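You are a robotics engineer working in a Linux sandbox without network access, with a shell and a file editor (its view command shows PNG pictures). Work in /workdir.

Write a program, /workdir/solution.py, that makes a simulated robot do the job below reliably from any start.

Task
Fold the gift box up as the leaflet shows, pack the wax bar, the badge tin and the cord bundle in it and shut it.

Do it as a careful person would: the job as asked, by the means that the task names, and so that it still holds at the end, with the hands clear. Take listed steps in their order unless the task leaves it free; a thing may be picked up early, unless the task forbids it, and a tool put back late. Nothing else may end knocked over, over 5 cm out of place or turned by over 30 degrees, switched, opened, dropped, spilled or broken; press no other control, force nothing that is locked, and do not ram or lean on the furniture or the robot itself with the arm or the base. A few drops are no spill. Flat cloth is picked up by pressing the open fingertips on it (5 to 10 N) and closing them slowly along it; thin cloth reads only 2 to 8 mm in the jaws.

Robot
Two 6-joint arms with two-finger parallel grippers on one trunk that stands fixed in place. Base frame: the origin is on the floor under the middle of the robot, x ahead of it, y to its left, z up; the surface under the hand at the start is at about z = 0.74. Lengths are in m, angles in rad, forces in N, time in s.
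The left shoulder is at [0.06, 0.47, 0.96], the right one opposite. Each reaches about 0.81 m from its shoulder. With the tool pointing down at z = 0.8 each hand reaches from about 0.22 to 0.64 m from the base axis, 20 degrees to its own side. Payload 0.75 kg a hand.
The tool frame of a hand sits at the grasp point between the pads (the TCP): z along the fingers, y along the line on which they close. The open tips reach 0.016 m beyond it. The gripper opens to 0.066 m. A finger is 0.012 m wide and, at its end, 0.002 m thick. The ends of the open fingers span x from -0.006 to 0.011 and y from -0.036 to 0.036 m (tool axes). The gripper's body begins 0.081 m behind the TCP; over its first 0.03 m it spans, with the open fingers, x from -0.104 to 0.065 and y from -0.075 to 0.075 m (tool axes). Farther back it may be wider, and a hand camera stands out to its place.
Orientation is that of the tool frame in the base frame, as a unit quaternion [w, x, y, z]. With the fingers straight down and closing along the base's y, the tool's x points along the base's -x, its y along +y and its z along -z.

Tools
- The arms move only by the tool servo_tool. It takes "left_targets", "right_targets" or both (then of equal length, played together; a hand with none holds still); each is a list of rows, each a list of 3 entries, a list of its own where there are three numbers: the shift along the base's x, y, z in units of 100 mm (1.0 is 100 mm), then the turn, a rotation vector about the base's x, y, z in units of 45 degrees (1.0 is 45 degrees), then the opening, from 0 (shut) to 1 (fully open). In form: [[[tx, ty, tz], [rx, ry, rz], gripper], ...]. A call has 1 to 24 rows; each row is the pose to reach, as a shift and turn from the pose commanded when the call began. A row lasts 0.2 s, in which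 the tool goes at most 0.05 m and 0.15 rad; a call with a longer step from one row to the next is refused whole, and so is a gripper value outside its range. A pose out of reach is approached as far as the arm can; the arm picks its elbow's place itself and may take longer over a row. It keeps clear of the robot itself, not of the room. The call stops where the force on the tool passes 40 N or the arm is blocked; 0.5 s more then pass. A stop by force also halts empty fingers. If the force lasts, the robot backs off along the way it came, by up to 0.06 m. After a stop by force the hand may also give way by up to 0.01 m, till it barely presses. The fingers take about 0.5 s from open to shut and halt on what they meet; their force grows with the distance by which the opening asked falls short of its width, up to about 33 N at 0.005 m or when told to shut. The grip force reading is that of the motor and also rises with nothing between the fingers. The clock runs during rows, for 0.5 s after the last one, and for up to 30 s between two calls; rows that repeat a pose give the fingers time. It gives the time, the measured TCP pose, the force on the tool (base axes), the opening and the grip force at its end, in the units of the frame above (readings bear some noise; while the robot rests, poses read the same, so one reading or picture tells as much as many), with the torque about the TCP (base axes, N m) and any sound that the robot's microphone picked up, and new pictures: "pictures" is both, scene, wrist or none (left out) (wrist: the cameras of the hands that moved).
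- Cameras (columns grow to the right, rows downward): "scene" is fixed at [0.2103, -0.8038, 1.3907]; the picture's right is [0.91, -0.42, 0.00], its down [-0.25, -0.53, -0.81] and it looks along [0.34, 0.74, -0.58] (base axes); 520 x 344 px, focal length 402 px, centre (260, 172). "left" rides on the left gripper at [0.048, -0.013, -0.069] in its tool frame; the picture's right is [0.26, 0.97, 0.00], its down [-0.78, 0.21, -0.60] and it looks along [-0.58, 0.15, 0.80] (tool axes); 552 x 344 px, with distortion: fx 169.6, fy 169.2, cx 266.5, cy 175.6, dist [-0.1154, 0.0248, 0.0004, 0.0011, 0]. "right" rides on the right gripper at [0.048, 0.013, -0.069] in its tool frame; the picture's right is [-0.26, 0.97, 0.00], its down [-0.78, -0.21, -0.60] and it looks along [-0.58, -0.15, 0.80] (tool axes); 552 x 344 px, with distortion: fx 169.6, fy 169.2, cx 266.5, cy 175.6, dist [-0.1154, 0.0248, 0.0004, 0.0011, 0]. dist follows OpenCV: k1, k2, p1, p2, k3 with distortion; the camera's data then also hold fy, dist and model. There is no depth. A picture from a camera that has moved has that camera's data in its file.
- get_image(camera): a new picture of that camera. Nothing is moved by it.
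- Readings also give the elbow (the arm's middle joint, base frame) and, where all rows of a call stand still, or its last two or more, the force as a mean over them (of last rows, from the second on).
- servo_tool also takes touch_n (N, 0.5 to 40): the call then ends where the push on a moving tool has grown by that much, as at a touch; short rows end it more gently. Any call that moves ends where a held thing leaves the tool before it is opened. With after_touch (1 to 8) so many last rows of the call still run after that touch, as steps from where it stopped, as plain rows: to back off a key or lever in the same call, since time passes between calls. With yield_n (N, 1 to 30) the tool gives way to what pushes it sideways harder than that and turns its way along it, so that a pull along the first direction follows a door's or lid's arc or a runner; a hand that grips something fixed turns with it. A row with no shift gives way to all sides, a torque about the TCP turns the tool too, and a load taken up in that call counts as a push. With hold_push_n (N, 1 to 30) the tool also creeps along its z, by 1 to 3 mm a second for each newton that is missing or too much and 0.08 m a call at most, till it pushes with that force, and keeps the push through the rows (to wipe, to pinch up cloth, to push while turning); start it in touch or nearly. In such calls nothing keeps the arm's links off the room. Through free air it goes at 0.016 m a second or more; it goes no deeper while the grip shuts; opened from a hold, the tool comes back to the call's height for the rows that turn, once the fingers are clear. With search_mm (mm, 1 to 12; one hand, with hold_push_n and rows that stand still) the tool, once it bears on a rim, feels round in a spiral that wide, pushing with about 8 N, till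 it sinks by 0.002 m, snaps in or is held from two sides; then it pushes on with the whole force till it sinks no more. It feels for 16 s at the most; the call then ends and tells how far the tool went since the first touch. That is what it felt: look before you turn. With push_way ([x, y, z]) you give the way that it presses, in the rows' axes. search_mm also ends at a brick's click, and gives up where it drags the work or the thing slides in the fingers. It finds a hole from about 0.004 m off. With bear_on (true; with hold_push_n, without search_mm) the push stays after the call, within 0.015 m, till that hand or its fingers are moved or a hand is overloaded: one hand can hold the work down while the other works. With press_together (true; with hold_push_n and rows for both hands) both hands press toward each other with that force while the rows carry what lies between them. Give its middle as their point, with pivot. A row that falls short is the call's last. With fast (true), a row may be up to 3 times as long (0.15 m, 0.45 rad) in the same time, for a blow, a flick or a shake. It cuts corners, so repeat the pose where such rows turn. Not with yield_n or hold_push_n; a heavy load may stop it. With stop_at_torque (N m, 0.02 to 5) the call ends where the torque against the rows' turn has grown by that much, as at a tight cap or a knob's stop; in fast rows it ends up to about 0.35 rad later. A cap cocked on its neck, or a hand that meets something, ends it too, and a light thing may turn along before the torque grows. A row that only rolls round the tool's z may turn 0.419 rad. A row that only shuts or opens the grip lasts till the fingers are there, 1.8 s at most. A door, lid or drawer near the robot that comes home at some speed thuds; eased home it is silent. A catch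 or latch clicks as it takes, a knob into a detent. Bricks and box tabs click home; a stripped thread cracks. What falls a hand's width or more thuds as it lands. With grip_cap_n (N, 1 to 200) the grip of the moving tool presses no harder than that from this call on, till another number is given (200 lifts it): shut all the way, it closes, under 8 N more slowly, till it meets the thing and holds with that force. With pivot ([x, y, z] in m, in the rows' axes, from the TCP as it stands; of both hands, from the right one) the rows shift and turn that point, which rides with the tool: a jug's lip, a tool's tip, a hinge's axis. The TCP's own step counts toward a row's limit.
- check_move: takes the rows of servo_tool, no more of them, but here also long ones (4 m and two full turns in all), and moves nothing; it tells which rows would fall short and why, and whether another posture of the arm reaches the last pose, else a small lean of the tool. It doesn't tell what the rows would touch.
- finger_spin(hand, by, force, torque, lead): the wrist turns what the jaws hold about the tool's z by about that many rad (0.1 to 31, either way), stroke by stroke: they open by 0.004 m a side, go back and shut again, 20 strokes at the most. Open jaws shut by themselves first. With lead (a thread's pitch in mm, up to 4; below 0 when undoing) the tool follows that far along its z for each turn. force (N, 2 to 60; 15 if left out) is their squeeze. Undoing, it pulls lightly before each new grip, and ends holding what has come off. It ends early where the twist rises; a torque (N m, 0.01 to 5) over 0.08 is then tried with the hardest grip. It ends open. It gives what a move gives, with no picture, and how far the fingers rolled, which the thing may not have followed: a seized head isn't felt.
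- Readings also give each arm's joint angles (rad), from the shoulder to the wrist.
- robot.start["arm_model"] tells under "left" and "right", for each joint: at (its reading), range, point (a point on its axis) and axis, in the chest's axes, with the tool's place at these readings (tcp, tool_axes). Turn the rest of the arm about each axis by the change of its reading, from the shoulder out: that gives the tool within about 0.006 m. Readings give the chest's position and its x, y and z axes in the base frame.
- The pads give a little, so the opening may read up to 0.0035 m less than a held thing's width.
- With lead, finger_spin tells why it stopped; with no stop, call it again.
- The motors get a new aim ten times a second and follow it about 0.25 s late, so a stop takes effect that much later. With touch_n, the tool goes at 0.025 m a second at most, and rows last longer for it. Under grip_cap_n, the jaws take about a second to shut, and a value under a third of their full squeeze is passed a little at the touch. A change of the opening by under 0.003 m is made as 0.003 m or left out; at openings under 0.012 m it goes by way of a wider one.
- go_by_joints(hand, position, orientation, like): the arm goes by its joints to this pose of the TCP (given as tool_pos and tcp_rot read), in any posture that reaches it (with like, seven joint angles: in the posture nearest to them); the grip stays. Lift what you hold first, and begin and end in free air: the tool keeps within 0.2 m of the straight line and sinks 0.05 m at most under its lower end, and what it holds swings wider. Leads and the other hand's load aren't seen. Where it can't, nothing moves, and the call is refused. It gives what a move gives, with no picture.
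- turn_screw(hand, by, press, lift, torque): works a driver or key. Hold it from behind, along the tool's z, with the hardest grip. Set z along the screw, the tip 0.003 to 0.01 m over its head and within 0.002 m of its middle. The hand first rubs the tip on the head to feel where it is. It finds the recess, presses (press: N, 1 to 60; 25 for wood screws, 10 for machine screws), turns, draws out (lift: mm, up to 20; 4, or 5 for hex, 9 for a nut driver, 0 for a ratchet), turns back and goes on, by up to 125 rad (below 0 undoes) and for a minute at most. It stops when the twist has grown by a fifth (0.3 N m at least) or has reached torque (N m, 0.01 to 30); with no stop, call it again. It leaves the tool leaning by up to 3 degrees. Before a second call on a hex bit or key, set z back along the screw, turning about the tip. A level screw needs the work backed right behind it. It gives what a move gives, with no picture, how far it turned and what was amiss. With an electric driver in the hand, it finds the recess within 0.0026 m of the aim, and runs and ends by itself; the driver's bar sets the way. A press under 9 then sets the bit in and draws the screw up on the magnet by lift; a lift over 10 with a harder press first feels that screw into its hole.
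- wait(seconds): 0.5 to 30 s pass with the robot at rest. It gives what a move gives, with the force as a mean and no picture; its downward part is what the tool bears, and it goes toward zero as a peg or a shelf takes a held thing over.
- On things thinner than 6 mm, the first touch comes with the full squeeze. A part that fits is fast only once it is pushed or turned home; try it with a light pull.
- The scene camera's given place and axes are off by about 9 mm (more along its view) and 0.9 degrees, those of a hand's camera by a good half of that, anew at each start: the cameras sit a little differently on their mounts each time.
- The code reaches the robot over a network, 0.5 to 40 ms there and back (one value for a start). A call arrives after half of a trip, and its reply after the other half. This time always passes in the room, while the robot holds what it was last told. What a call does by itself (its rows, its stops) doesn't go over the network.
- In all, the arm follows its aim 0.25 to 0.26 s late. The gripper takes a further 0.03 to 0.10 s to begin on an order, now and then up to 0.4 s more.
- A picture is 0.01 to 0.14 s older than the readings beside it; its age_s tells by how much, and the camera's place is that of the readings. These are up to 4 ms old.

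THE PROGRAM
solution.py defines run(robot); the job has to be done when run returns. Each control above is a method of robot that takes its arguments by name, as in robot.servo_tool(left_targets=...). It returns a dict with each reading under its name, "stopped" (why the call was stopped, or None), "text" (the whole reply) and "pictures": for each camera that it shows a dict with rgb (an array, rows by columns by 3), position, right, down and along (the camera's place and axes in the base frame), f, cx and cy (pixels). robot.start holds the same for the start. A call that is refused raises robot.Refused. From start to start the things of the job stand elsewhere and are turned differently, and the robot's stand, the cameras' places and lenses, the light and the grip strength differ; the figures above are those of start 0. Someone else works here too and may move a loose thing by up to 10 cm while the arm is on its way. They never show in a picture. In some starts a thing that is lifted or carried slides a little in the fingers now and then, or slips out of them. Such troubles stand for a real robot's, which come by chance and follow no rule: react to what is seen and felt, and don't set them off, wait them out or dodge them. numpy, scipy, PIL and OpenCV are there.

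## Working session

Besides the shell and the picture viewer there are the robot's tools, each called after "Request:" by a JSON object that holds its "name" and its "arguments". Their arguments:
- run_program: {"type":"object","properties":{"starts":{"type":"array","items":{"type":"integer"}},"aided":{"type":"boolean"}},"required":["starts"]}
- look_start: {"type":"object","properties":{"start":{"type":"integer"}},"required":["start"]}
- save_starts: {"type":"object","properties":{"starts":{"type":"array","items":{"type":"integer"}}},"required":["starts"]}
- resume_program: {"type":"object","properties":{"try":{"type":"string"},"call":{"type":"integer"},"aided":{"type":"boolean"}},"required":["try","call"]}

Start 0 reads:
t: 0.0
left_tool_pos: [0.407, 0.2308, 0.9929]
left_tcp_rot: [-0.008, 0.002, 1.0, 0.006]
left_ft_force: [-0.1, 0.1, 0.3]
left_moment: [0.0, 0.0, 0.01]
left_gripper_width: 0.0659
left_grip_force: 0.1
left_joint angles: [0.604, 0.239, 0.0, 1.482, 0.0, 1.442, 0.6]
left_elbow: [0.1659, 0.3971, 1.2371]
right_tool_pos: [0.3914, -0.1414, 0.9745]
right_tcp_rot: [-0.009, -0.003, 1.0, -0.008]
right_ft_force: [0.0, -0.4, -0.5]
right_moment: [0.02, -0.02, 0.02]
right_gripper_width: 0.0659
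right_grip_force: 0.0
right_joint angles: [0.78, 0.408, 0.0, 1.288, 0.0, 1.47, 0.773]
right_elbow: [0.1828, -0.3479, 1.2121]
chest position: [-0.0, 0.0001, 0.9601]
chest axes: [[1.0, 0.0, 0.0], [0.0, 1.0, 0.0], [0.0, 0.0, 1.0]]
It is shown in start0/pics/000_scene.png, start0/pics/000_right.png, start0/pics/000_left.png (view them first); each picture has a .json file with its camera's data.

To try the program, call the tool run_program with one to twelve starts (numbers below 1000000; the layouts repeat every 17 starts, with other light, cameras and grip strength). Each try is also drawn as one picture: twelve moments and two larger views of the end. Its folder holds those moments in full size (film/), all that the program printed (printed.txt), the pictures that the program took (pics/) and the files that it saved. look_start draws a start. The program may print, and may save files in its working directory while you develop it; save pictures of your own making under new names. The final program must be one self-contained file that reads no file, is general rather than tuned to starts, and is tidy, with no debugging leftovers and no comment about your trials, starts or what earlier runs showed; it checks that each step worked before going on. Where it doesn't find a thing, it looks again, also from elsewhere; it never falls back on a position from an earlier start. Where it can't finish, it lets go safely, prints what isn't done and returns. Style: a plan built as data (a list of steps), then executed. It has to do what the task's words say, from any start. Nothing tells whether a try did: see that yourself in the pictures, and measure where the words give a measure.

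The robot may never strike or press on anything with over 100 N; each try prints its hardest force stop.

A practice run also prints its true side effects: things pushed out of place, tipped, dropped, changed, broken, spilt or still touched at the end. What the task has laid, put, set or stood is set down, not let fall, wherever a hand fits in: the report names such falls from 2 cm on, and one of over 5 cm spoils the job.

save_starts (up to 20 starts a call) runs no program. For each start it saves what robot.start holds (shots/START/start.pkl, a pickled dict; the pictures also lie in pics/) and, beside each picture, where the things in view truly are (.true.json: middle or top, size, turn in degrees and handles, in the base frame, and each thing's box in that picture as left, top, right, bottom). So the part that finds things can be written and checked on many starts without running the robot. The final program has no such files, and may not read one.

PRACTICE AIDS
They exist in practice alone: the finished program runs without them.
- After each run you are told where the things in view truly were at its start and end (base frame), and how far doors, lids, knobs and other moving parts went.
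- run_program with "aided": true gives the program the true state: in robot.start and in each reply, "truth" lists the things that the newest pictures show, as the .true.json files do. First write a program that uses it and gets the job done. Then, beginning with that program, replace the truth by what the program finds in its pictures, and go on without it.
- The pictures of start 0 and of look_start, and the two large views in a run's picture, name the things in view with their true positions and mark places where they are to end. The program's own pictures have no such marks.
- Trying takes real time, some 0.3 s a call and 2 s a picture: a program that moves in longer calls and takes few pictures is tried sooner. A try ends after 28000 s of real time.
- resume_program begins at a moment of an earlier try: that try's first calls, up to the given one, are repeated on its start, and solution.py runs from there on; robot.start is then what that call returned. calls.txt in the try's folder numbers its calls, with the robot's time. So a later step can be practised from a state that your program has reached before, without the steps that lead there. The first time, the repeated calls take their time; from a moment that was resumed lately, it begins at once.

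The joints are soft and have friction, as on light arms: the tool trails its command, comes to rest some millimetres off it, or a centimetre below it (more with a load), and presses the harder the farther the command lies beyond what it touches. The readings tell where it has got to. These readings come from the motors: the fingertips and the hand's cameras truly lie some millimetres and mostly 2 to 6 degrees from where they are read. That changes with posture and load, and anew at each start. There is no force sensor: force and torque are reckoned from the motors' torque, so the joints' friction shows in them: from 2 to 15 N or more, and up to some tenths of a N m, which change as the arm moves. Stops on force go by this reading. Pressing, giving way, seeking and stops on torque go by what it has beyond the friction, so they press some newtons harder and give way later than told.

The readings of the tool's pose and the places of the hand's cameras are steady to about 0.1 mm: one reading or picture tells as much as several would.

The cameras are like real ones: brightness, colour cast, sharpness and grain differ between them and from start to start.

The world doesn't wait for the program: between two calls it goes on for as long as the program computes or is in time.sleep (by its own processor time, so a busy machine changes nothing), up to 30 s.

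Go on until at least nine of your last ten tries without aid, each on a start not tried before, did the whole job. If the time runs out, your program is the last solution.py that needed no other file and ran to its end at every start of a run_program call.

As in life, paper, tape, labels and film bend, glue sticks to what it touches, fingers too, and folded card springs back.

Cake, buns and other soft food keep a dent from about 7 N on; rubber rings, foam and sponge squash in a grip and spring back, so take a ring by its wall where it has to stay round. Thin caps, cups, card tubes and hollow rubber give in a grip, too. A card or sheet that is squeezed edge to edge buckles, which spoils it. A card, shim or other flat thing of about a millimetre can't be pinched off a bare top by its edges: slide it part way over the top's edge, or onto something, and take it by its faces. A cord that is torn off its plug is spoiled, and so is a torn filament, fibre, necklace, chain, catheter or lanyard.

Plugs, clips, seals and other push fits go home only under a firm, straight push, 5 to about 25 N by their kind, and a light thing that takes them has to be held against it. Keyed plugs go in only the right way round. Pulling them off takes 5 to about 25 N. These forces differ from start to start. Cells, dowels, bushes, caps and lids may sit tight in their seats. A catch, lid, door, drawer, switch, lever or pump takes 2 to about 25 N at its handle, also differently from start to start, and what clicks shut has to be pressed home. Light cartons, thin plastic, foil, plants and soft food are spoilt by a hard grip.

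```bash
cd /workdir; ls -laR . | head -50; cat start0/pics/*.json; nproc; free -g; python3 -V
```

```text
.:
total 16
drwxr-xr-x  4 agent agent 4096 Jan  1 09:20 .
drwxr-xr-x 22 root  root  4096 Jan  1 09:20 ..
drwxr-xr-x  2 agent agent 4096 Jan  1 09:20 pics
drwxr-xr-x  3 agent agent 4096 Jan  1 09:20 start0

./pics:
total 8
drwxr-xr-x 2 agent agent 4096 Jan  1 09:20 .
drwxr-xr-x 4 agent agent 4096 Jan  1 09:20 ..

./start0:
total 12
drwxr-xr-x 3 agent agent 4096 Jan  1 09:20 .
drwxr-xr-x 4 agent agent 4096 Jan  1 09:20 ..
drwxr-xr-x 2 agent agent 4096 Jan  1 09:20 pics

./start0/pics:
total 896
drwxr-xr-x 2 agent agent   4096 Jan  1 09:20 .
drwxr-xr-x 3 agent agent   4096 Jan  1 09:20 ..
-rw-r--r-- 1 agent agent    276 Jan  1  1970 000_left.json
-rw-r--r-- 1 agent agent 283786 Jan  1  1970 000_left.png
-rw-r--r-- 1 agent agent    277 Jan  1  1970 000_right.json
-rw-r--r-- 1 agent agent 307871 Jan  1  1970 000_right.png
-rw-r--r-- 1 agent agent    199 Jan  1  1970 000_scene.json
-rw-r--r-- 1 agent agent 297276 Jan  1  1970 000_scene.png
{"position": [0.3598, 0.2178, 1.0635], "right": [-0.2514, 0.9677, 0.0164], "down": [0.7864, 0.1944, 0.5863], "along": [0.5643, 0.1603, -0.8099], "f": 169.6, "cx": 266.5, "cy": 175.6, "fy": 169.2, "dist": [-0.1154, 0.0248, 0.0004, 0.0011, 0], "model": "radial", "age_s": 0.042}{"position": [0.3444, -0.128, 1.0449], "right": [0.2516, 0.9676, -0.0198], "down": [0.7865, -0.1925, 0.5868], "along": [0.564, -0.1633, -0.8095], "f": 169.6, "cx": 266.5, "cy": 175.6, "fy": 169.2, "dist": [-0.1154, 0.0248, 0.0004, 0.0011, 0], "model": "radial", "age_s": 0.049}{"position": [0.2103, -0.8038, 1.3907], "right": [0.9055, -0.4244, 0.0], "down": [-0.2473, -0.5275, -0.8128], "along": [0.3449, 0.7359, -0.5826], "f": 401.9, "cx": 260.0, "cy": 172.0, "age_s":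 0.054}2
               total        used        free      shared  buff/cache   available
Mem:               3           0           3           0           0           3
Swap:              0           0           0
Python 3.13.15
```

View /workdir/start0/pics/000_scene.png

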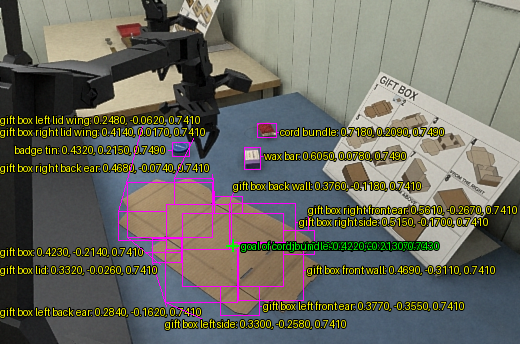

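View /workdir/start0/pics/000_right.png

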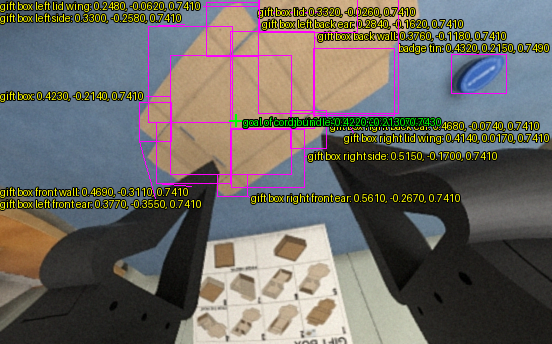

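View /workdir/start0/pics/000_left.png

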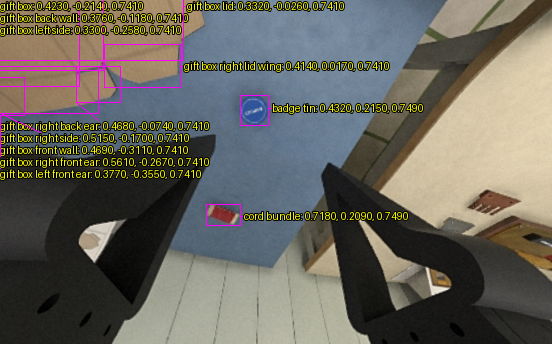

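Request:
{"name": "save_starts", "arguments": {"starts": [0,1,2,3,4,5,6,7,8,9,10,11,12,13,14,15,16]}}

```text
shots/0: start.pkl, pics/000_scene.true.json, pics/000_right.true.json, pics/000_left.true.json
shots/1: start.pkl, pics/000_scene.true.json, pics/000_right.true.json, pics/000_left.true.json
shots/2: start.pkl, pics/000_scene.true.json, pics/000_right.true.json, pics/000_left.true.json
shots/3: start.pkl, pics/000_scene.true.json, pics/000_right.true.json, pics/000_left.true.json
shots/4: start.pkl, pics/000_scene.true.json, pics/000_right.true.json, pics/000_left.true.json
shots/5: start.pkl, pics/000_scene.true.json, pics/000_right.true.json, pics/000_left.true.json
shots/6: start.pkl, pics/000_scene.true.json, pics/000_right.true.json, pics/000_left.true.json
shots/7: start.pkl, pics/000_scene.true.json, pics/000_right.true.json, pics/000_left.true.json
shots/8: start.pkl, pics/000_scene.true.json, pics/000_right.true.json, pics/000_left.true.json
shots/9: start.pkl, pics/000_scene.true.json, pics/000_right.true.json, pics/000_left.true.json
shots/10: start.pkl, pics/000_scene.true.json, pics/000_right.true.json, pics/000_left.true.json
shots/11: start.pkl, pics/000_scene.true.json, pics/000_right.true.json, pics/000_left.true.json
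shots/12: start.pkl, pics/000_scene.true.json, pics/000_right.true.json, pics/000_left.true.json
shots/13: start.pkl, pics/000_scene.true.json, pics/000_right.true.json, pics/000_left.true.json
shots/14: start.pkl, pics/000_scene.true.json, pics/000_right.true.json, pics/000_left.true.json
shots/15: start.pkl, pics/000_scene.true.json, pics/000_right.true.json, pics/000_left.true.json
shots/16: start.pkl, pics/000_scene.true.json, pics/000_right.true.json, pics/000_left.true.json
```

```bash
cd /workdir; ls -la shots/0 shots/0/pics; python3 -c "
import json
print(json.dumps(json.load(open('shots/0/pics/000_scene.true.json')),indent=None))
import pickle
s=pickle.load(open('shots/0/start.pkl','rb'))
for k,v in s.items():
    if k!='pictures': print(k,v)
print({k:(list(v.keys())) for k,v in s['pictures'].items()})
"; pip list 2>/dev/null
```

```text
shots/0:
total 1656
drwxr-xr-x  3 agent agent    4096 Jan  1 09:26 .
drwxr-xr-x 19 agent agent    4096 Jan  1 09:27 ..
drwxr-xr-x  2 agent agent    4096 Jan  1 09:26 pics
-rw-r--r--  1 agent agent 1680850 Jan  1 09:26 start.pkl

shots/0/pics:
total 876
drwxr-xr-x 2 agent agent   4096 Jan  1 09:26 .
drwxr-xr-x 3 agent agent   4096 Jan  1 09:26 ..
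-rw-r--r-- 1 agent agent    276 Jan  1  1970 000_left.json
-rw-r--r-- 1 agent agent 276299 Jan  1  1970 000_left.png
-rw-r--r-- 1 agent agent   3286 Jan  1  1970 000_left.true.json
-rw-r--r-- 1 agent agent    277 Jan  1  1970 000_right.json
-rw-r--r-- 1 agent agent 299199 Jan  1  1970 000_right.png
-rw-r--r-- 1 agent agent   3300 Jan  1  1970 000_right.true.json
-rw-r--r-- 1 agent agent    199 Jan  1  1970 000_scene.json
-rw-r--r-- 1 agent agent 280433 Jan  1  1970 000_scene.png
-rw-r--r-- 1 agent agent   3367 Jan  1  1970 000_scene.true.json
{"time_s": 0.0, "things": [{"name": "gift box", "centre": [0.423, -0.214, 0.741], "size": [0.153, 0.163, 0.003], "yaw": 26.0, "tilt": 0, "foot_top_z": [0.74, 0.743], "box": [182, 213, 283, 286]}, {"name": "wax bar", "centre": [0.605, 0.078, 0.749], "size": [0.085, 0.04, 0.019], "yaw": -110.0, "tilt": 0, "foot_top_z": [0.74, 0.759], "box": [244, 147, 260, 169]}, {"name": "gift box inside", "top": [0.422, -0.213, 0.743], "size": [0.126, 0.126], "yaw": 26.0}, {"name": "badge tin", "centre": [0.432, 0.215, 0.749], "size": [0.051, 0.05, 0.019], "yaw": -55.0, "tilt": 0, "foot_top_z": [0.74, 0.759], "box": [172, 142, 189, 156]}, {"name": "cord bundle", "centre": [0.718, 0.209, 0.749], "size": [0.08, 0.045, 0.018], "yaw": 79.0, "tilt": 0, "foot_top_z": [0.74, 0.758], "box": [257, 123, 276, 137]}, {"name": "gift box back wall", "centre": [0.376, -0.118, 0.741], "moves": "turns", "axis": [0.9, 0.43, 0.0], "pivot": [0.387, -0.141, 0.741], "now": -0.0, "shut_open": [90.0, 0.0], "box": [166, 204, 229, 249]}, {"name": "gift box right back ear", "centre": [0.468, -0.074, 0.741], "handles": [[0.455, -0.056, 0.741]], "moves": "turns", "axis": [0.9, 0.43, 0.0], "pivot": [0.481, -0.099, 0.741], "now": 0.0, "shut_open": [90.0, 0.0], "box": [214, 196, 242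, 213]}, {"name": "gift box left back ear", "centre": [0.284, -0.162, 0.741], "handles": [[0.284, -0.138, 0.741]], "moves": "turns", "axis": [0.9, 0.43, 0.0], "pivot": [0.296, -0.188, 0.741], "now": 0.0, "shut_open": [90.0, 0.0], "box": [152, 238, 181, 262]}, {"name": "gift box lid", "centre": [0.332, -0.026, 0.741], "moves": "turns", "axis": [0.9, 0.43, 0.0], "pivot": [0.365, -0.095, 0.741], "now": 0.0, "shut_open": [90.0, 0.0], "box": [127, 182, 212, 237]}, {"name": "gift box right side", "centre": [0.515, -0.17, 0.741], "moves": "turns", "axis": [0.43, -0.9, 0.0], "pivot": [0.492, -0.181, 0.741], "now": -0.0, "shut_open": [90.0, 0.0], "box": [231, 203, 295, 242]}, {"name": "gift box left side", "centre": [0.33, -0.258, 0.741], "moves": "turns", "axis": [-0.43, 0.9, 0.0], "pivot": [0.353, -0.247, 0.741], "now": -0.0, "shut_open": [90.0, 0.0], "box": [165, 249, 237, 302]}, {"name": "gift box right lid wing", "centre": [0.414, 0.017, 0.741], "handles": [[0.422, 0.034, 0.741]], "moves": "turns", "axis": [0.43, -0.9, 0.0], "pivot": [0.397, 0.006, 0.741], "now": 0.0, "shut_open": [90.0, 0.0], "box": [174, 178, 213, 204]}, {"name": "gift box left lid wing", "centre": [0.248, -0.062, 0.741], "handles": [[0.229, -0.058, 0.741]], "moves": "turns", "axis": [-0.43, 0.9, 0.0], "pivot": [0.267, -0.057, 0.741], "now": 0.0, "shut_open": [90.0, 0.0], "box": [118, 211, 166, 240]}, {"name": "gift box front wall", "centre": [0.469, -0.311, 0.741], "moves": "turns", "axis": [-0.9, -0.43, 0.0], "pivot": [0.458, -0.288, 0.741], "now": -0.0, "shut_open": [90.0, 0.0], "box": [238, 243, 303, 300]}, {"name": "gift box right front ear", "centre": [0.561, -0.267, 0.741], "handles": [[0.567, -0.29, 0.741]], "moves": "turns", "axis": [-0.9, -0.43, 0.0], "pivot": [0.549, -0.241, 0.741], "now": -0.0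, "shut_open": [90.0, 0.0], "box": [283, 230, 314, 254]}, {"name": "gift box left front ear", "centre": [0.377, -0.355, 0.741], "handles": [[0.396, -0.371, 0.741]], "moves": "turns", "axis": [-0.9, -0.43, 0.0], "pivot": [0.364, -0.329, 0.741], "now": -0.0, "shut_open": [90.0, 0.0], "box": [220, 286, 259, 315]}]}
stopped None
text t: 0.0
left_tool_pos: [0.407, 0.2308, 0.9929]
left_tcp_rot: [-0.008, 0.002, 1.0, 0.006]
left_ft_force: [-0.1, 0.1, 0.3]
left_moment: [0.0, 0.0, 0.01]
left_gripper_width: 0.0659
left_grip_force: 0.1
left_joint angles: [0.604, 0.239, 0.0, 1.482, 0.0, 1.442, 0.6]
left_elbow: [0.1659, 0.3971, 1.2371]
right_tool_pos: [0.3914, -0.1414, 0.9745]
right_tcp_rot: [-0.009, -0.003, 1.0, -0.008]
right_ft_force: [0.0, -0.4, -0.5]
right_moment: [0.02, -0.02, 0.02]
right_gripper_width: 0.0659
right_grip_force: 0.0
right_joint angles: [0.78, 0.408, 0.0, 1.288, 0.0, 1.47, 0.773]
right_elbow: [0.1828, -0.3479, 1.2121]
chest position: [-0.0, 0.0001, 0.9601]
chest axes: [[1.0, 0.0, 0.0], [0.0, 1.0, 0.0], [0.0, 0.0, 1.0]]
t 0.0
left_tool_pos [0.407, 0.2308, 0.9929]
left_tcp_rot [-0.008, 0.002, 1.0, 0.006]
left_ft_force [-0.1, 0.1, 0.3]
left_moment [0.0, 0.0, 0.01]
left_gripper_width 0.0659
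left_grip_force 0.1
left_joint angles [0.604, 0.239, 0.0, 1.482, 0.0, 1.442, 0.6]
left_elbow [0.1659, 0.3971, 1.2371]
right_tool_pos [0.3914, -0.1414, 0.9745]
right_tcp_rot [-0.009, -0.003, 1.0, -0.008]
right_ft_force [0.0, -0.4, -0.5]
right_moment [0.02, -0.02, 0.02]
right_gripper_width 0.0659
right_grip_force 0.0
right_joint angles [0.78, 0.408, 0.0, 1.288, 0.0, 1.47, 0.773]
right_elbow [0.1828, -0.3479, 1.2121]
chest position [-0.0, 0.0001, 0.9601]
chest axes [[1.0, 0.0, 0.0], [0.0, 1.0, 0.0], [0.0, 0.0, 1.0]]
arm_model {'left': {'at': [0.60406, 0.23841, 0.0, 1.48248, -0.00087, 1.44164, 0.60039], 'range': [[-3.05433, 3.05433], [-1.81514, 1.22173], [0.0, 0.0], [0.03491, 3.10669], [-3.05433, 3.05433], [-1.8326, 2.19911], [-3.05433, 3.05433]], 'point': [[0.06, 0.47, -0.048], [0.06, 0.47, 0.0], [0.06, 0.47, 0.0], [0.1659, 0.3969, 0.2774], [0.3287, 0.2846, 0.2475], [0.4101, 0.2284, 0.2326], [0.4083, 0.2297, 0.1279]], 'axis': [[0.0, 0.0, -1.0], [0.568, 0.823, 0.0], [0.0, 0.0, 0.0], [0.568, 0.823, 0.0], [-0.8138, 0.5616, 0.1496], [0.5681, 0.823, 0.0008], [0.0168, -0.0126, 0.9998]], 'slides': [False, False, False, False, False, False, False], 'tcp': [0.4068, 0.2309, 0.0329], 'tool_axes': [[-0.9999, 0.0029, 0.016], [0.0031, 0.9999, 0.0125], [-0.016, 0.0126, -0.9998]]}, 'right': {'at': [0.78086, 0.40771, 0.0, 1.28858, 0.0007, 1.46939, 0.77353], 'range': [[-3.05433, 3.05433], [-1.81514, 1.22173], [0.0, 0.0], [0.03491, 3.10669], [-3.05433, 3.05433], [-1.8326, 2.19911], [-3.05433, 3.05433]], 'point': [[0.06, -0.47, -0.048], [0.06, -0.47, 0.0], [0.06, -0.47, 0.0], [0.1833, -0.3478, 0.2518], [0.3243, -0.2081, 0.2267], [0.3947, -0.1383, 0.2142], [0.3929, -0.14, 0.1095]], 'axis': [[0.0, 0.0, 1.0], [-0.7039, 0.7103, 0.0], [0.0, 0.0, 0.0], [-0.7039, 0.7103, 0.0], [0.7047, 0.6984, -0.1252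], [-0.7039, 0.7103, 0.0007], [-0.0176, -0.0164, -0.9997]], 'slides': [False, False, False, False, False, False, False], 'tcp': [0.3913, -0.1415, 0.0145], 'tool_axes': [[-0.9998, -0.0063, 0.0169], [-0.0066, 0.9998, -0.0163], [-0.0168, -0.0164, -0.9997]]}}
{'scene': ['position', 'right', 'down', 'along', 'f', 'cx', 'cy', 'age_s', 'rgb'], 'right': ['position', 'right', 'down', 'along', 'f', 'cx', 'cy', 'fy', 'dist', 'model', 'age_s', 'rgb'], 'left': ['position', 'right', 'down', 'along', 'f', 'cx', 'cy', 'fy', 'dist', 'model', 'age_s', 'rgb']}
```

```bash
cd /workdir; mkdir -p w; python3 -c "
import json,cv2,numpy as np
for s in range(17):
    T={}
    for c in ['scene','left','right']:
        for t in json.load(open(f'shots/{s}/pics/000_{c}.true.json'))['things']: T[t['name']]=t
    print(s, ' | '.join(f\"{n}: {T[n].get('centre',T[n].get('top'))} {T[n]['size']} {T[n]['yaw']}\" for n in T if 'size' in T[n]), len(T))
ims=[cv2.imread(f'shots/{s}/pics/000_scene.png') for s in range(17)]
ims.append(ims[0]*0)
for k in range(2):
    cv2.imwrite(f'w/m{k}.png',np.vstack([np.hstack(ims[k*9+3*i:k*9+3*i+3]) for i in range(3)]))
"; python3 -c "import cv2,scipy,numpy,PIL;print(cv2.__version__,scipy.__version__,numpy.__version__)"; python3 -c "import matplotlib"; python3 -c "import mujoco"
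```

```text
0 gift box: [0.423, -0.214, 0.741] [0.153, 0.163, 0.003] 26.0 | wax bar: [0.605, 0.078, 0.749] [0.085, 0.04, 0.019] -110.0 | gift box inside: [0.422, -0.213, 0.743] [0.126, 0.126] 26.0 | badge tin: [0.432, 0.215, 0.749] [0.051, 0.05, 0.019] -55.0 | cord bundle: [0.718, 0.209, 0.749] [0.08, 0.045, 0.018] 79.0 16
1 gift box: [0.537, -0.285, 0.741] [0.153, 0.163, 0.003] -167.0 | wax bar: [0.542, 0.015, 0.749] [0.085, 0.04, 0.019] 114.0 | gift box inside: [0.537, -0.287, 0.743] [0.126, 0.126] -167.0 | badge tin: [0.385, 0.133, 0.749] [0.051, 0.05, 0.019] -59.0 | cord bundle: [0.522, 0.12, 0.749] [0.08, 0.045, 0.018] -1.0 14
2 gift box: [0.399, -0.073, 0.741] [0.153, 0.163, 0.003] 178.0 | wax bar: [0.434, 0.276, 0.749] [0.085, 0.04, 0.019] -179.0 | gift box inside: [0.399, -0.075, 0.743] [0.126, 0.126] 178.0 | badge tin: [0.579, 0.126, 0.749] [0.051, 0.05, 0.019] 38.0 | cord bundle: [0.547, 0.277, 0.749] [0.08, 0.045, 0.018] -89.0 16
3 gift box: [0.429, -0.108, 0.741] [0.153, 0.163, 0.003] -167.0 | wax bar: [0.587, 0.271, 0.749] [0.085, 0.04, 0.019] 76.0 | gift box inside: [0.43, -0.11, 0.743] [0.126, 0.126] -167.0 | badge tin: [0.638, 0.165, 0.749] [0.051, 0.05, 0.019] 11.0 | cord bundle: [0.559, 0.081, 0.749] [0.08, 0.045, 0.018] -19.0 16
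4 gift box: [0.466, -0.209, 0.741] [0.153, 0.163, 0.003] 177.0 | wax bar: [0.666, 0.118, 0.749] [0.085, 0.04, 0.019] -81.0 | gift box inside: [0.466, -0.211, 0.743] [0.126, 0.126] 177.0 | badge tin: [0.52, 0.055, 0.749] [0.051, 0.05, 0.019] -130.0 | cord bundle: [0.564, 0.171, 0.749] [0.08, 0.045, 0.018] 136.0 16
5 gift box: [0.433, -0.045, 0.741] [0.153, 0.163, 0.003] -159.0 | wax bar: [0.582, 0.168, 0.749] [0.085, 0.04, 0.019] -73.0 | gift box inside: [0.434, -0.047, 0.743] [0.126, 0.126] -159.0 | badge tin: [0.663, 0.242, 0.749] [0.051, 0.05, 0.019] 155.0 | cord bundle: [0.347, 0.214, 0.749] [0.08, 0.045, 0.018] -53.0 16
6 gift box: [0.464, -0.199, 0.741] [0.153, 0.163, 0.003] -162.0 | wax bar: [0.6, 0.045, 0.749] [0.085, 0.04, 0.019] 42.0 | gift box inside: [0.465, -0.2, 0.743] [0.126, 0.126] -162.0 | badge tin: [0.47, 0.078, 0.749] [0.051, 0.05, 0.019] 171.0 | cord bundle: [0.649, -0.109, 0.749] [0.08, 0.045, 0.018] -67.0 16
7 gift box: [0.39, -0.269, 0.741] [0.153, 0.163, 0.003] 163.0 | wax bar: [0.559, 0.059, 0.749] [0.085, 0.04, 0.019] -61.0 | gift box inside: [0.39, -0.27, 0.743] [0.126, 0.126] 163.0 | badge tin: [0.614, -0.123, 0.749] [0.051, 0.05, 0.019] 26.0 | cord bundle: [0.511, -0.057, 0.749] [0.08, 0.045, 0.018] -6.0 16
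8 gift box: [0.432, -0.255, 0.741] [0.153, 0.163, 0.003] -142.0 | wax bar: [0.44, -0.023, 0.749] [0.085, 0.04, 0.019] -118.0 | gift box inside: [0.433, -0.256, 0.743] [0.126, 0.126] -142.0 | badge tin: [0.435, 0.163, 0.749] [0.051, 0.05, 0.019] 42.0 | cord bundle: [0.596, -0.075, 0.749] [0.08, 0.045, 0.018] 162.0 16
9 gift box: [0.499, -0.245, 0.741] [0.153, 0.163, 0.003] -159.0 | wax bar: [0.531, 0.146, 0.749] [0.085, 0.04, 0.019] 34.0 | gift box inside: [0.499, -0.247, 0.743] [0.126, 0.126] -159.0 | badge tin: [0.584, -0.017, 0.749] [0.051, 0.05, 0.019] 39.0 | cord bundle: [0.458, 0.037, 0.749] [0.08, 0.045, 0.018] 9.0 16
10 gift box: [0.435, -0.277, 0.741] [0.153, 0.163, 0.003] -168.0 | wax bar: [0.387, 0.012, 0.749] [0.085, 0.04, 0.019] -160.0 | gift box inside: [0.436, -0.278, 0.743] [0.126, 0.126] -168.0 | badge tin: [0.344, 0.137, 0.749] [0.051, 0.05, 0.019] -25.0 | cord bundle: [0.433, 0.237, 0.749] [0.08, 0.045, 0.018] -40.0 16
11 gift box: [0.427, -0.321, 0.741] [0.153, 0.163, 0.003] -170.0 | wax bar: [0.546, 0.004, 0.749] [0.085, 0.04, 0.019] -171.0 | gift box inside: [0.428, -0.323, 0.743] [0.126, 0.126] -170.0 | badge tin: [0.409, -0.071, 0.749] [0.051, 0.05, 0.019] -115.0 | cord bundle: [0.619, 0.093, 0.749] [0.08, 0.045, 0.018] 116.0 | broken comb: [0.451, 0.855, 0.745] [0.12, 0.068, 0.01] -90.0 | new comb: [0.571, 0.855, 0.745] [0.12, 0.068, 0.01] -90.0 16
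12 gift box: [0.346, -0.157, 0.741] [0.153, 0.163, 0.003] 150.0 | wax bar: [0.614, 0.215, 0.749] [0.085, 0.04, 0.019] -120.0 | gift box inside: [0.345, -0.159, 0.743] [0.126, 0.126] 150.0 | badge tin: [0.58, 0.065, 0.749] [0.051, 0.05, 0.019] -73.0 | cord bundle: [0.472, 0.221, 0.749] [0.08, 0.045, 0.018] 105.0 16
13 gift box: [0.445, -0.093, 0.741] [0.153, 0.163, 0.003] 144.0 | wax bar: [0.514, 0.246, 0.749] [0.085, 0.04, 0.019] 92.0 | gift box inside: [0.444, -0.095, 0.743] [0.126, 0.126] 144.0 | badge tin: [0.352, 0.265, 0.749] [0.051, 0.05, 0.019] 135.0 | cord bundle: [0.679, 0.251, 0.749] [0.08, 0.045, 0.018] -61.0 16
14 gift box: [0.511, -0.243, 0.741] [0.153, 0.163, 0.003] 39.0 | wax bar: [0.534, 0.239, 0.749] [0.085, 0.04, 0.019] 61.0 | gift box inside: [0.51, -0.242, 0.743] [0.126, 0.126] 39.0 | badge tin: [0.41, 0.098, 0.749] [0.051, 0.05, 0.019] -92.0 | cord bundle: [0.634, 0.075, 0.749] [0.08, 0.045, 0.018] -144.0 16
15 gift box: [0.495, -0.318, 0.741] [0.153, 0.163, 0.003] 154.0 | wax bar: [0.409, -0.106, 0.749] [0.085, 0.04, 0.019] -104.0 | gift box inside: [0.494, -0.32, 0.743] [0.126, 0.126] 154.0 | badge tin: [0.557, 0.117, 0.749] [0.051, 0.05, 0.019] 6.0 | cord bundle: [0.549, -0.011, 0.749] [0.08, 0.045, 0.018] -70.0 16
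16 gift box: [0.506, -0.274, 0.741] [0.153, 0.163, 0.003] -151.0 | wax bar: [0.426, 0.028, 0.749] [0.085, 0.04, 0.019] -105.0 | gift box inside: [0.506, -0.275, 0.743] [0.126, 0.126] -151.0 | badge tin: [0.591, -0.029, 0.749] [0.051, 0.05, 0.019] 50.0 | cord bundle: [0.471, 0.211, 0.749] [0.08, 0.045, 0.018] -173.0 16
4.12.0 1.16.1 2.3.5Traceback (most recent call last):
  File "<string>", line 1, in <module>
    import matplotlib
ModuleNotFoundError: No module named 'matplotlib'
```

View /workdir/w/m0.png

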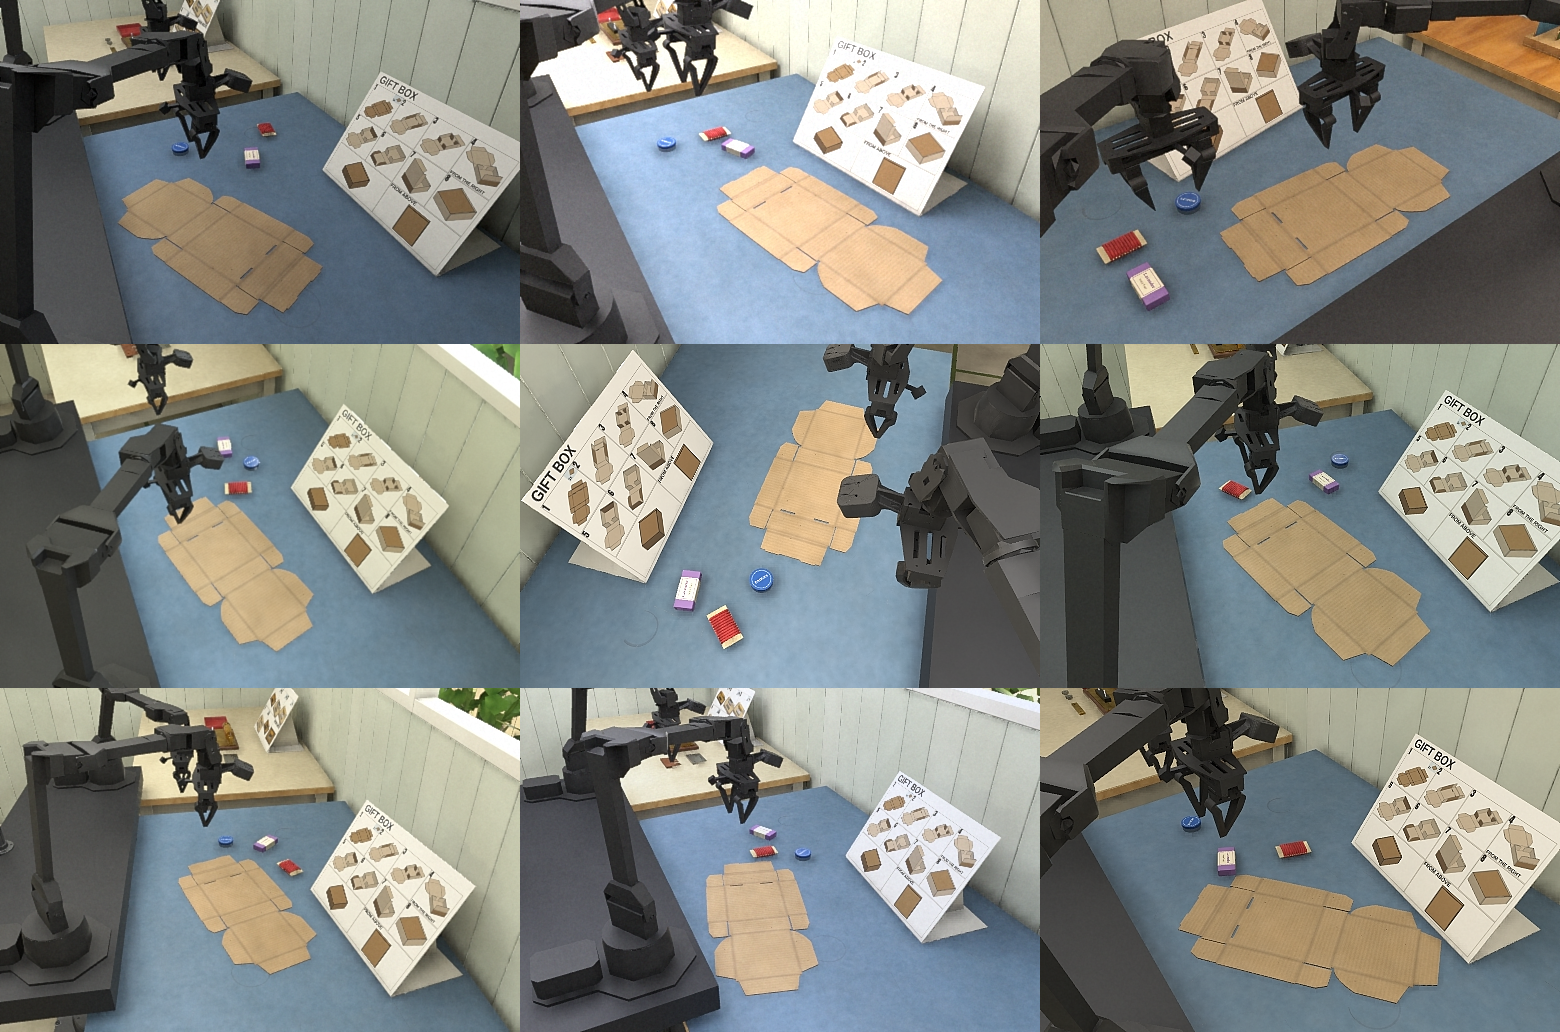

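View /workdir/w/m1.png

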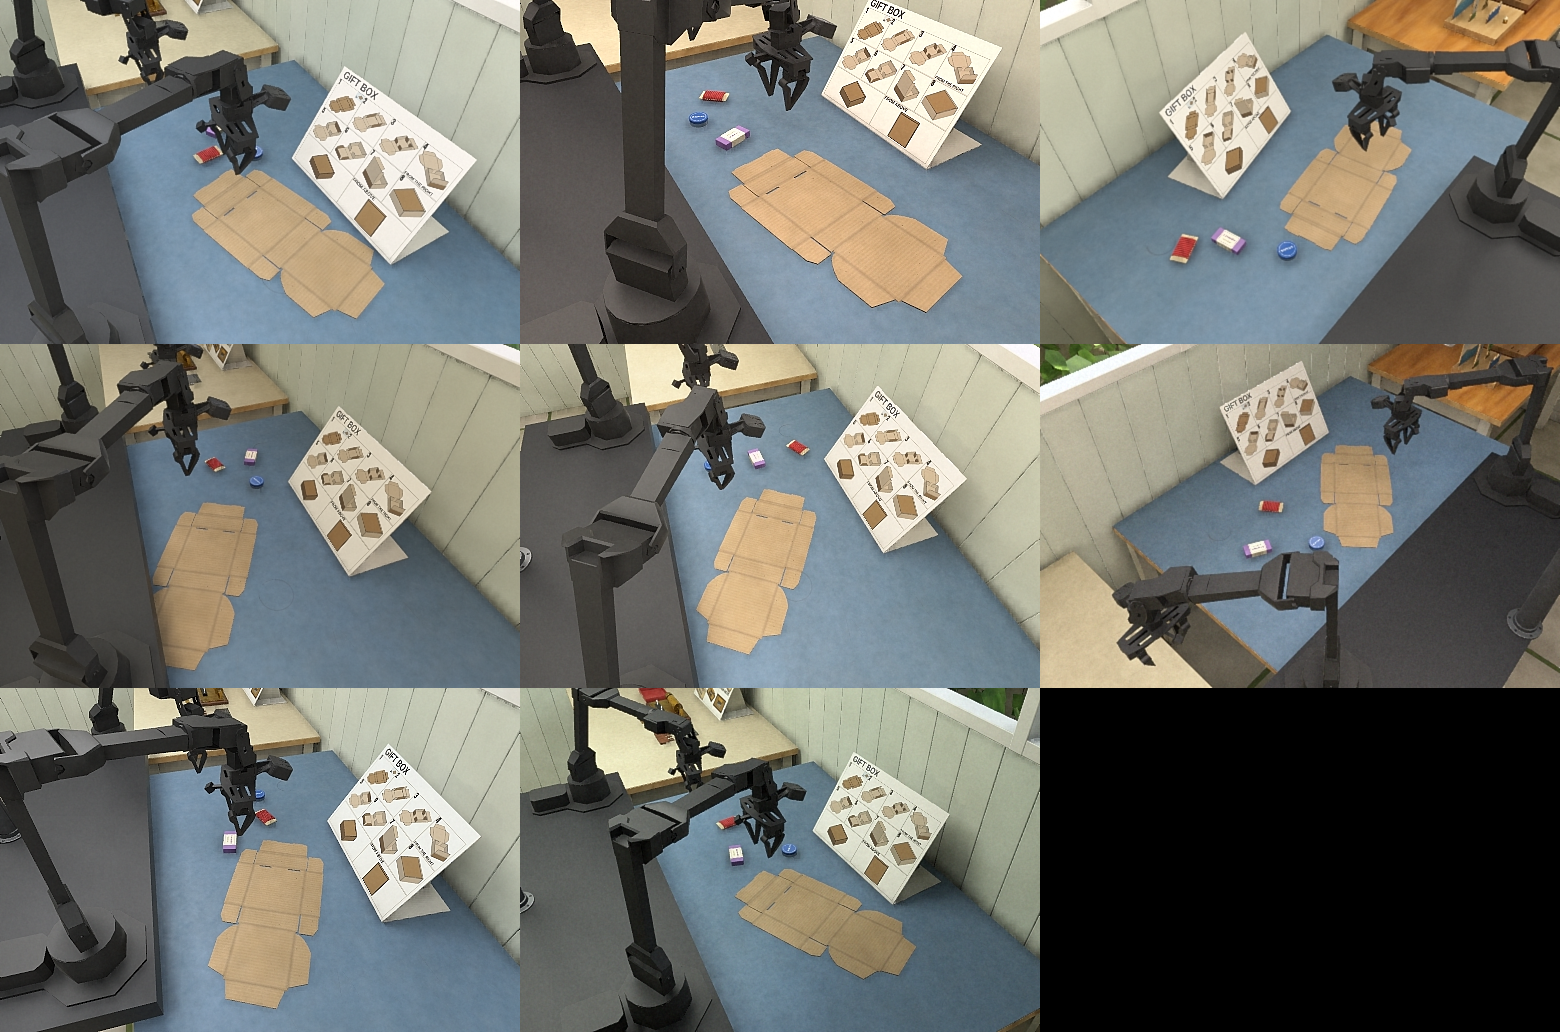

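```bash
cd /workdir; python3 -c "import mujoco; print(mujoco.__version__)"; python3 -c "
import importlib.metadata as m
print([(d.metadata['Name'],d.version) for d in m.distributions()])"; which gcc g++ cc; python3 -c "
import cv2
for s in [1,10,2,4]:
    im=cv2.imread(f'shots/{s}/pics/000_scene.png')
    x0,y0={1:(260,20),10:(280,0),2:(70,0),4:(0,0)}[s]
    c=im[y0:y0+210,x0:x0+220]
    cv2.imwrite(f'w/leaf{s}.png',cv2.resize(c,None,fx=5,fy=5,interpolation=cv2.INTER_CUBIC))
"
```

```text
3.10.0
[('opencv-python-headless', '4.12.0.88'), ('PyOpenGL', '3.1.10'), ('scipy', '1.16.1'), ('pillow', '12.3.0'), ('fsspec', '2024.12.0'), ('numpy', '2.3.5'), ('absl-py', '2.2.2'), ('glfw', '2.10.0'), ('mujoco', '3.10.0'), ('etils', '1.12.0'), ('typing_extensions', '4.15.0'), ('importlib_resources', '6.4.4'), ('zipp', '3.21.0')]which: no gcc in (/usr/local/sbin:/usr/local/bin:/usr/sbin:/usr/bin:/sbin:/bin)
which: no g++ in (/usr/local/sbin:/usr/local/bin:/usr/sbin:/usr/bin:/sbin:/bin)
which: no cc in (/usr/local/sbin:/usr/local/bin:/usr/sbin:/usr/bin:/sbin:/bin)
```

View /workdir/w/leaf1.png

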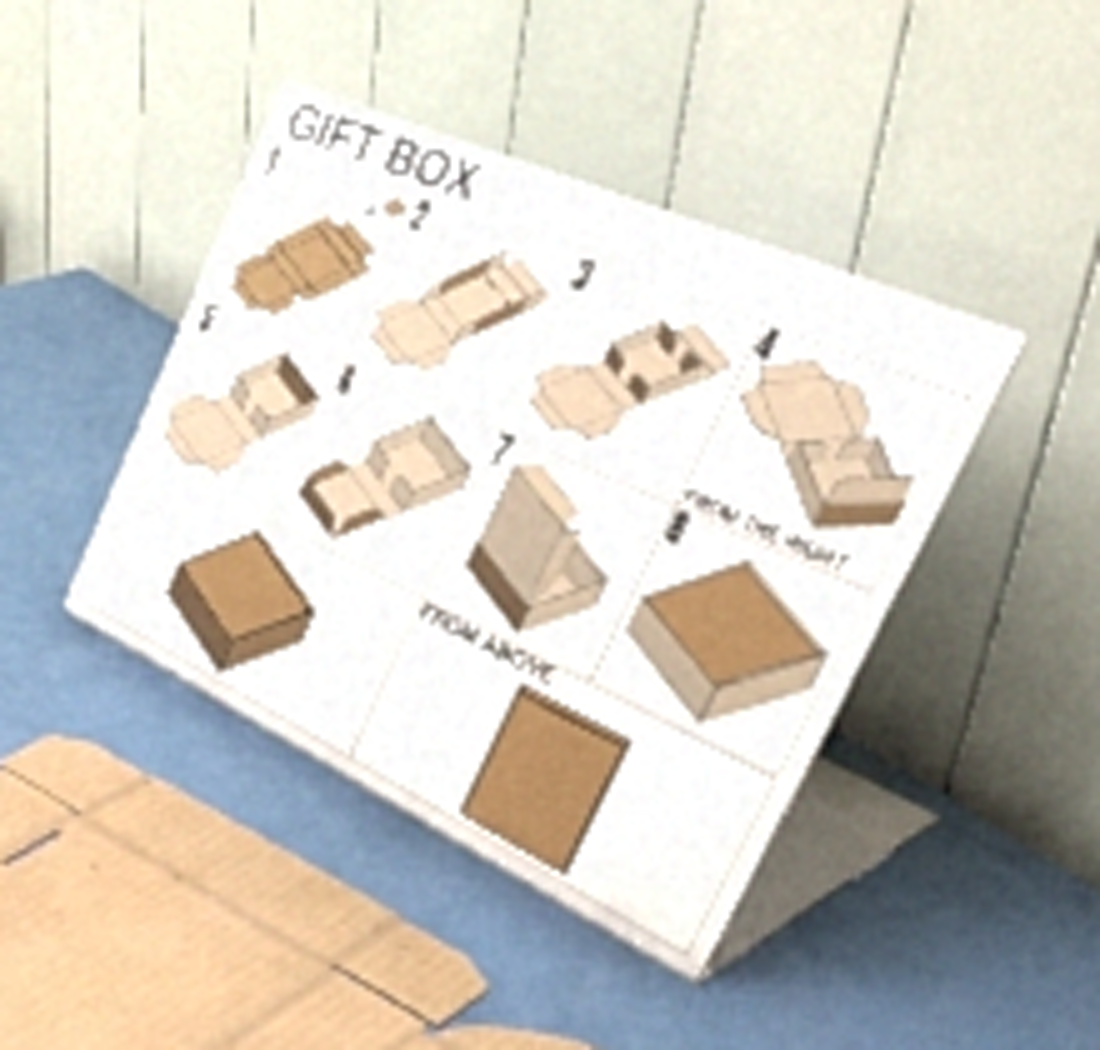

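```bash
cd /workdir; cat > solution.py <<'EOF'
import numpy as np, pickle
from scipy.spatial.transform import Rotation as Rot
def q2R(q): return Rot.from_quat([q[1],q[2],q[3],q[0]]).as_matrix()
DOWN=np.diag([-1.,1,-1])
def Rz(a): return Rot.from_euler('z',a,degrees=True).as_matrix()
def Ry(a): return Rot.from_euler('y',a,degrees=True).as_matrix()
def run(robot):
    s=robot.start
    cmd={h:[np.array(s[h+'_tool_pos']),q2R(s[h+'_tcp_rot'])] for h in('left','right')}
    def go(h,p,R,g=1,pic='wrist',**k):
        p0,R0=cmd[h]; p=np.array(p,float)
        rv=Rot.from_matrix(R@R0.T).as_rotvec()
        n=int(max(np.linalg.norm(p-p0)/0.04,np.linalg.norm(rv)/0.12))+1
        rows=[[list((p-p0)*10*(i+1)/n),list(rv/(np.pi/4)*(i+1)/n),g] for i in range(n)]
        r=robot.servo_tool(**{h+'_targets':rows},pictures=pic,**k)
        cmd[h]=[p,R]
        print('CMD',h,p.round(4)); print(r['text']); print([k for k in r if k not in r['text']])
        return r
    go('right',[0.42,-0.2,0.90],Rz(26)@DOWN)
    go('right',[0.36,-0.05,0.90],Rz(26)@Ry(25)@DOWN)
    go('right',[0.42,-0.2,0.90],Rz(26)@Ry(25)@DOWN)
    go('right',[0.45,-0.30,0.85],Rz(26)@Ry(25)@DOWN)
    go('right',[0.70,-0.16,1.0],Ry(-10)@DOWN)
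    go('right',[0.70,-0.26,0.98],Ry(-10)@DOWN)
    go('right',[0.70,-0.16,0.92],Ry(-10)@DOWN,pic='both')
    print(robot.check_move(right_targets=[[[3,0,0],[0,0,0],1]]))
EOF
python3 - <<'EOF'
import json,numpy as np
c=json.load(open('/workdir/shots/0/pics/000_scene.json'))
for u,v in [(323,168),(438,275)]:
    d=np.array(c['along'])+np.array(c['right'])*(u-260)/c['f']+np.array(c['down'])*(v-172)/c['f']
    p=np.array(c['position']); print(p+d*(0.74-p[2])/d[2])
EOF
```

```text
[ 0.76449304 -0.03971077  0.74      ]
[ 0.77186356 -0.46422303  0.74      ]
```

Request:
{"name": "run_program", "arguments": {"starts": [0], "aided": true}}

```text
start 0: the program ran to its end; ended at 10 s after 8 calls; force stops 0; side effects: none; picture: runs/002_start0/film.png
truly, at the start (base frame, m): gift box middle [0.423, -0.214, 0.741], turned 26.0 degrees; wax bar middle [0.605, 0.078, 0.749], turned -110.0 degrees; gift box inside top [0.422, -0.213, 0.743], turned 26.0 degrees; badge tin middle [0.432, 0.215, 0.749], turned -55.0 degrees; cord bundle middle [0.718, 0.209, 0.749], turned 79.0 degrees; gift box back wall middle [0.376, -0.118, 0.741], turned to -0.0 degrees (shut 90.0, open 0.0); gift box right back ear middle [0.468, -0.074, 0.741], turned to 0.0 degrees (shut 90.0, open 0.0); gift box left back ear middle [0.284, -0.162, 0.741], turned to 0.0 degrees (shut 90.0, open 0.0); gift box lid middle [0.332, -0.026, 0.741], turned to 0.0 degrees (shut 90.0, open 0.0); gift box right side middle [0.515, -0.17, 0.741], turned to -0.0 degrees (shut 90.0, open 0.0); gift box left side middle [0.33, -0.258, 0.741], turned to -0.0 degrees (shut 90.0, open 0.0); gift box right lid wing middle [0.414, 0.017, 0.741], turned to 0.0 degrees (shut 90.0, open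 0.0); gift box left lid wing middle [0.248, -0.062, 0.741], turned to 0.0 degrees (shut 90.0, open 0.0); gift box front wall middle [0.469, -0.311, 0.741], turned to -0.0 degrees (shut 90.0, open 0.0); gift box right front ear middle [0.561, -0.267, 0.741], turned to -0.0 degrees (shut 90.0, open 0.0); gift box left front ear middle [0.377, -0.355, 0.741], turned to -0.0 degrees (shut 90.0, open 0.0)
truly, at the end (base frame, m): gift box middle [0.423, -0.214, 0.741], turned 26.0 degrees; wax bar middle [0.605, 0.078, 0.749], turned -110.0 degrees; gift box inside top [0.422, -0.213, 0.743], turned 26.0 degrees; badge tin middle [0.432, 0.215, 0.749], turned -55.0 degrees; cord bundle middle [0.718, 0.209, 0.749], turned 79.0 degrees; gift box right front ear middle [0.561, -0.267, 0.741], turned to -0.0 degrees (shut 90.0, open 0.0); gift box right side middle [0.515, -0.17, 0.741], turned to -0.0 degrees (shut 90.0, open 0.0); gift box front wall middle [0.469, -0.311, 0.741], turned to -0.0 degrees (shut 90.0, open 0.0); gift box wall top middle [0.481, -0.337, 0.741], turned to -0.0 degrees (shut 90.0, open 0.0); gift box inner wall middle [0.494, -0.363, 0.741], turned to 0.0 degrees (shut 90.0, open 0.0); gift box right back ear middle [0.468, -0.074, 0.741], turned to 0.0 degrees (shut 90.0, open 0.0); gift box left front ear middle [0.377, -0.355, 0.741], turned to -0.0 degrees (shut 90.0, open 0.0); gift box back wall middle [0.376, -0.118, 0.741], turned to -0.0 degrees (shut 90.0, open 0.0); gift box left side middle [0.33, -0.258, 0.741], turned to -0.0 degrees (shut 90.0, open 0.0); leaflet middle [0.856, -0.267, 0.873], turned -90.0 degrees; gift box left back ear middle [0.284, -0.162, 0.741], turned to 0.0 degrees (shut 90.0, open 0.0)
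truly, parts that move: gift box back wall turns from 90 (shut) to 0 (open) degrees: -0 at the start, -0 to -0 on the way, -0 at the end; gift box right back ear turns from 90 (shut) to 0 (open) degrees: 0 at the start, 0 to 0 on the way, 0 at the end; gift box left back ear turns from 90 (shut) to 0 (open) degrees: 0 at the start, 0 to 0 on the way, 0 at the end; gift box lid turns from 90 (shut) to 0 (open) degrees: 0 at the start, 0 to 0 on the way, 0 at the end; gift box right side turns from 90 (shut) to 0 (open) degrees: -0 at the start, -0 to -0 on the way, -0 at the end; gift box left side turns from 90 (shut) to 0 (open) degrees: -0 at the start, -0 to -0 on the way, -0 at the end; gift box right lid wing turns from 90 (shut) to 0 (open) degrees: 0 at the start, 0 to 0 on the way, 0 at the end; gift box left lid wing turns from 90 (shut) to 0 (open) degrees: 0 at the start, 0 to 0 on the way, 0 at the end
: [0.126, 0.126], 'yaw': 26.0}, {'name': 'badge tin', 'centre': [0.432, 0.215, 0.749], 'size': [0.051, 0.05, 0.019], 'yaw': -55.0, 'tilt': 0, 'foot_top_z': [0.74, 0.759]}, {'name': 'cord bundle', 'centre': [0.718, 0.209, 0.749], 'size': [0.08, 0.045, 0.018], 'yaw': 79.0, 'tilt': 0, 'foot_top_z': [0.74, 0.758]}, {'name': 'gift box right front ear', 'centre': [0.561, -0.267, 0.741], 'handles': [[0.567, -0.29, 0.741]], 'moves': 'turns', 'axis': [-0.9, -0.43, 0.0], 'pivot': [0.549, -0.241, 0.741], 'now': -0.0, 'shut_open': [90.0, 0.0]}, {'name': 'gift box right side', 'centre': [0.515, -0.17, 0.741], 'moves': 'turns', 'axis': [0.43, -0.9, 0.0], 'pivot': [0.492, -0.181, 0.741], 'now': -0.0, 'shut_open': [90.0, 0.0]}, {'name': 'gift box front wall', 'centre': [0.469, -0.311, 0.741], 'moves': 'turns', 'axis': [-0.9, -0.43, 0.0], 'pivot': [0.458, -0.288, 0.741], 'now':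 -0.0, 'shut_open': [90.0, 0.0]}, {'name': 'gift box wall top', 'centre': [0.481, -0.337, 0.741], 'moves': 'turns', 'axis': [-0.9, -0.43, 0.0], 'pivot': [0.48, -0.334, 0.741], 'now': -0.0, 'shut_open': [90.0, 0.0]}, {'name': 'gift box inner wall', 'centre': [0.494, -0.363, 0.741], 'handles': [[0.501, -0.378, 0.741]], 'moves': 'turns', 'axis': [-0.9, -0.43, 0.0], 'pivot': [0.483, -0.34, 0.741], 'now': 0.0, 'shut_open': [90.0, 0.0]}, {'name': 'gift box right back ear', 'centre': [0.468, -0.074, 0.741], 'handles': [[0.455, -0.056, 0.741]], 'moves': 'turns', 'axis': [0.9, 0.43, 0.0], 'pivot': [0.481, -0.099, 0.741], 'now': 0.0, 'shut_open': [90.0, 0.0]}, {'name': 'gift box left front ear', 'centre': [0.377, -0.355, 0.741], 'handles': [[0.396, -0.371, 0.741]], 'moves': 'turns', 'axis': [-0.9, -0.43, 0.0], 'pivot': [0.364, -0.329, 0.741], 'now': -0.0, 'shut_open': [90.0, 0.0]}, {'name': 'gift box back wall', 'centre': [0.376, -0.118, 0.741], 'moves': 'turns', 'axis': [0.9, 0.43, 0.0], 'pivot': [0.387, -0.141, 0.741], 'now': -0.0, 'shut_open': [90.0, 0.0]}, {'name': 'gift box left side', 'centre': [0.33, -0.258, 0.741], 'moves': 'turns', 'axis': [-0.43, 0.9, 0.0], 'pivot': [0.353, -0.247, 0.741], 'now': -0.0, 'shut_open': [90.0, 0.0]}, {'name': 'leaflet', 'centre': [0.856, -0.267, 0.873], 'size': [0.42, 0.193, 0.265], 'yaw': -90.0, 'tilt': 0, 'foot_top_z': [0.74, 1.005]}, {'name': 'gift box left back ear', 'centre': [0.284, -0.162, 0.741], 'handles': [[0.284, -0.138, 0.741]], 'moves': 'turns', 'axis': [0.9, 0.43, 0.0], 'pivot': [0.296, -0.188, 0.741], 'now': 0.0, 'shut_open': [90.0, 0.0]}], 'pictures': {}}
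```

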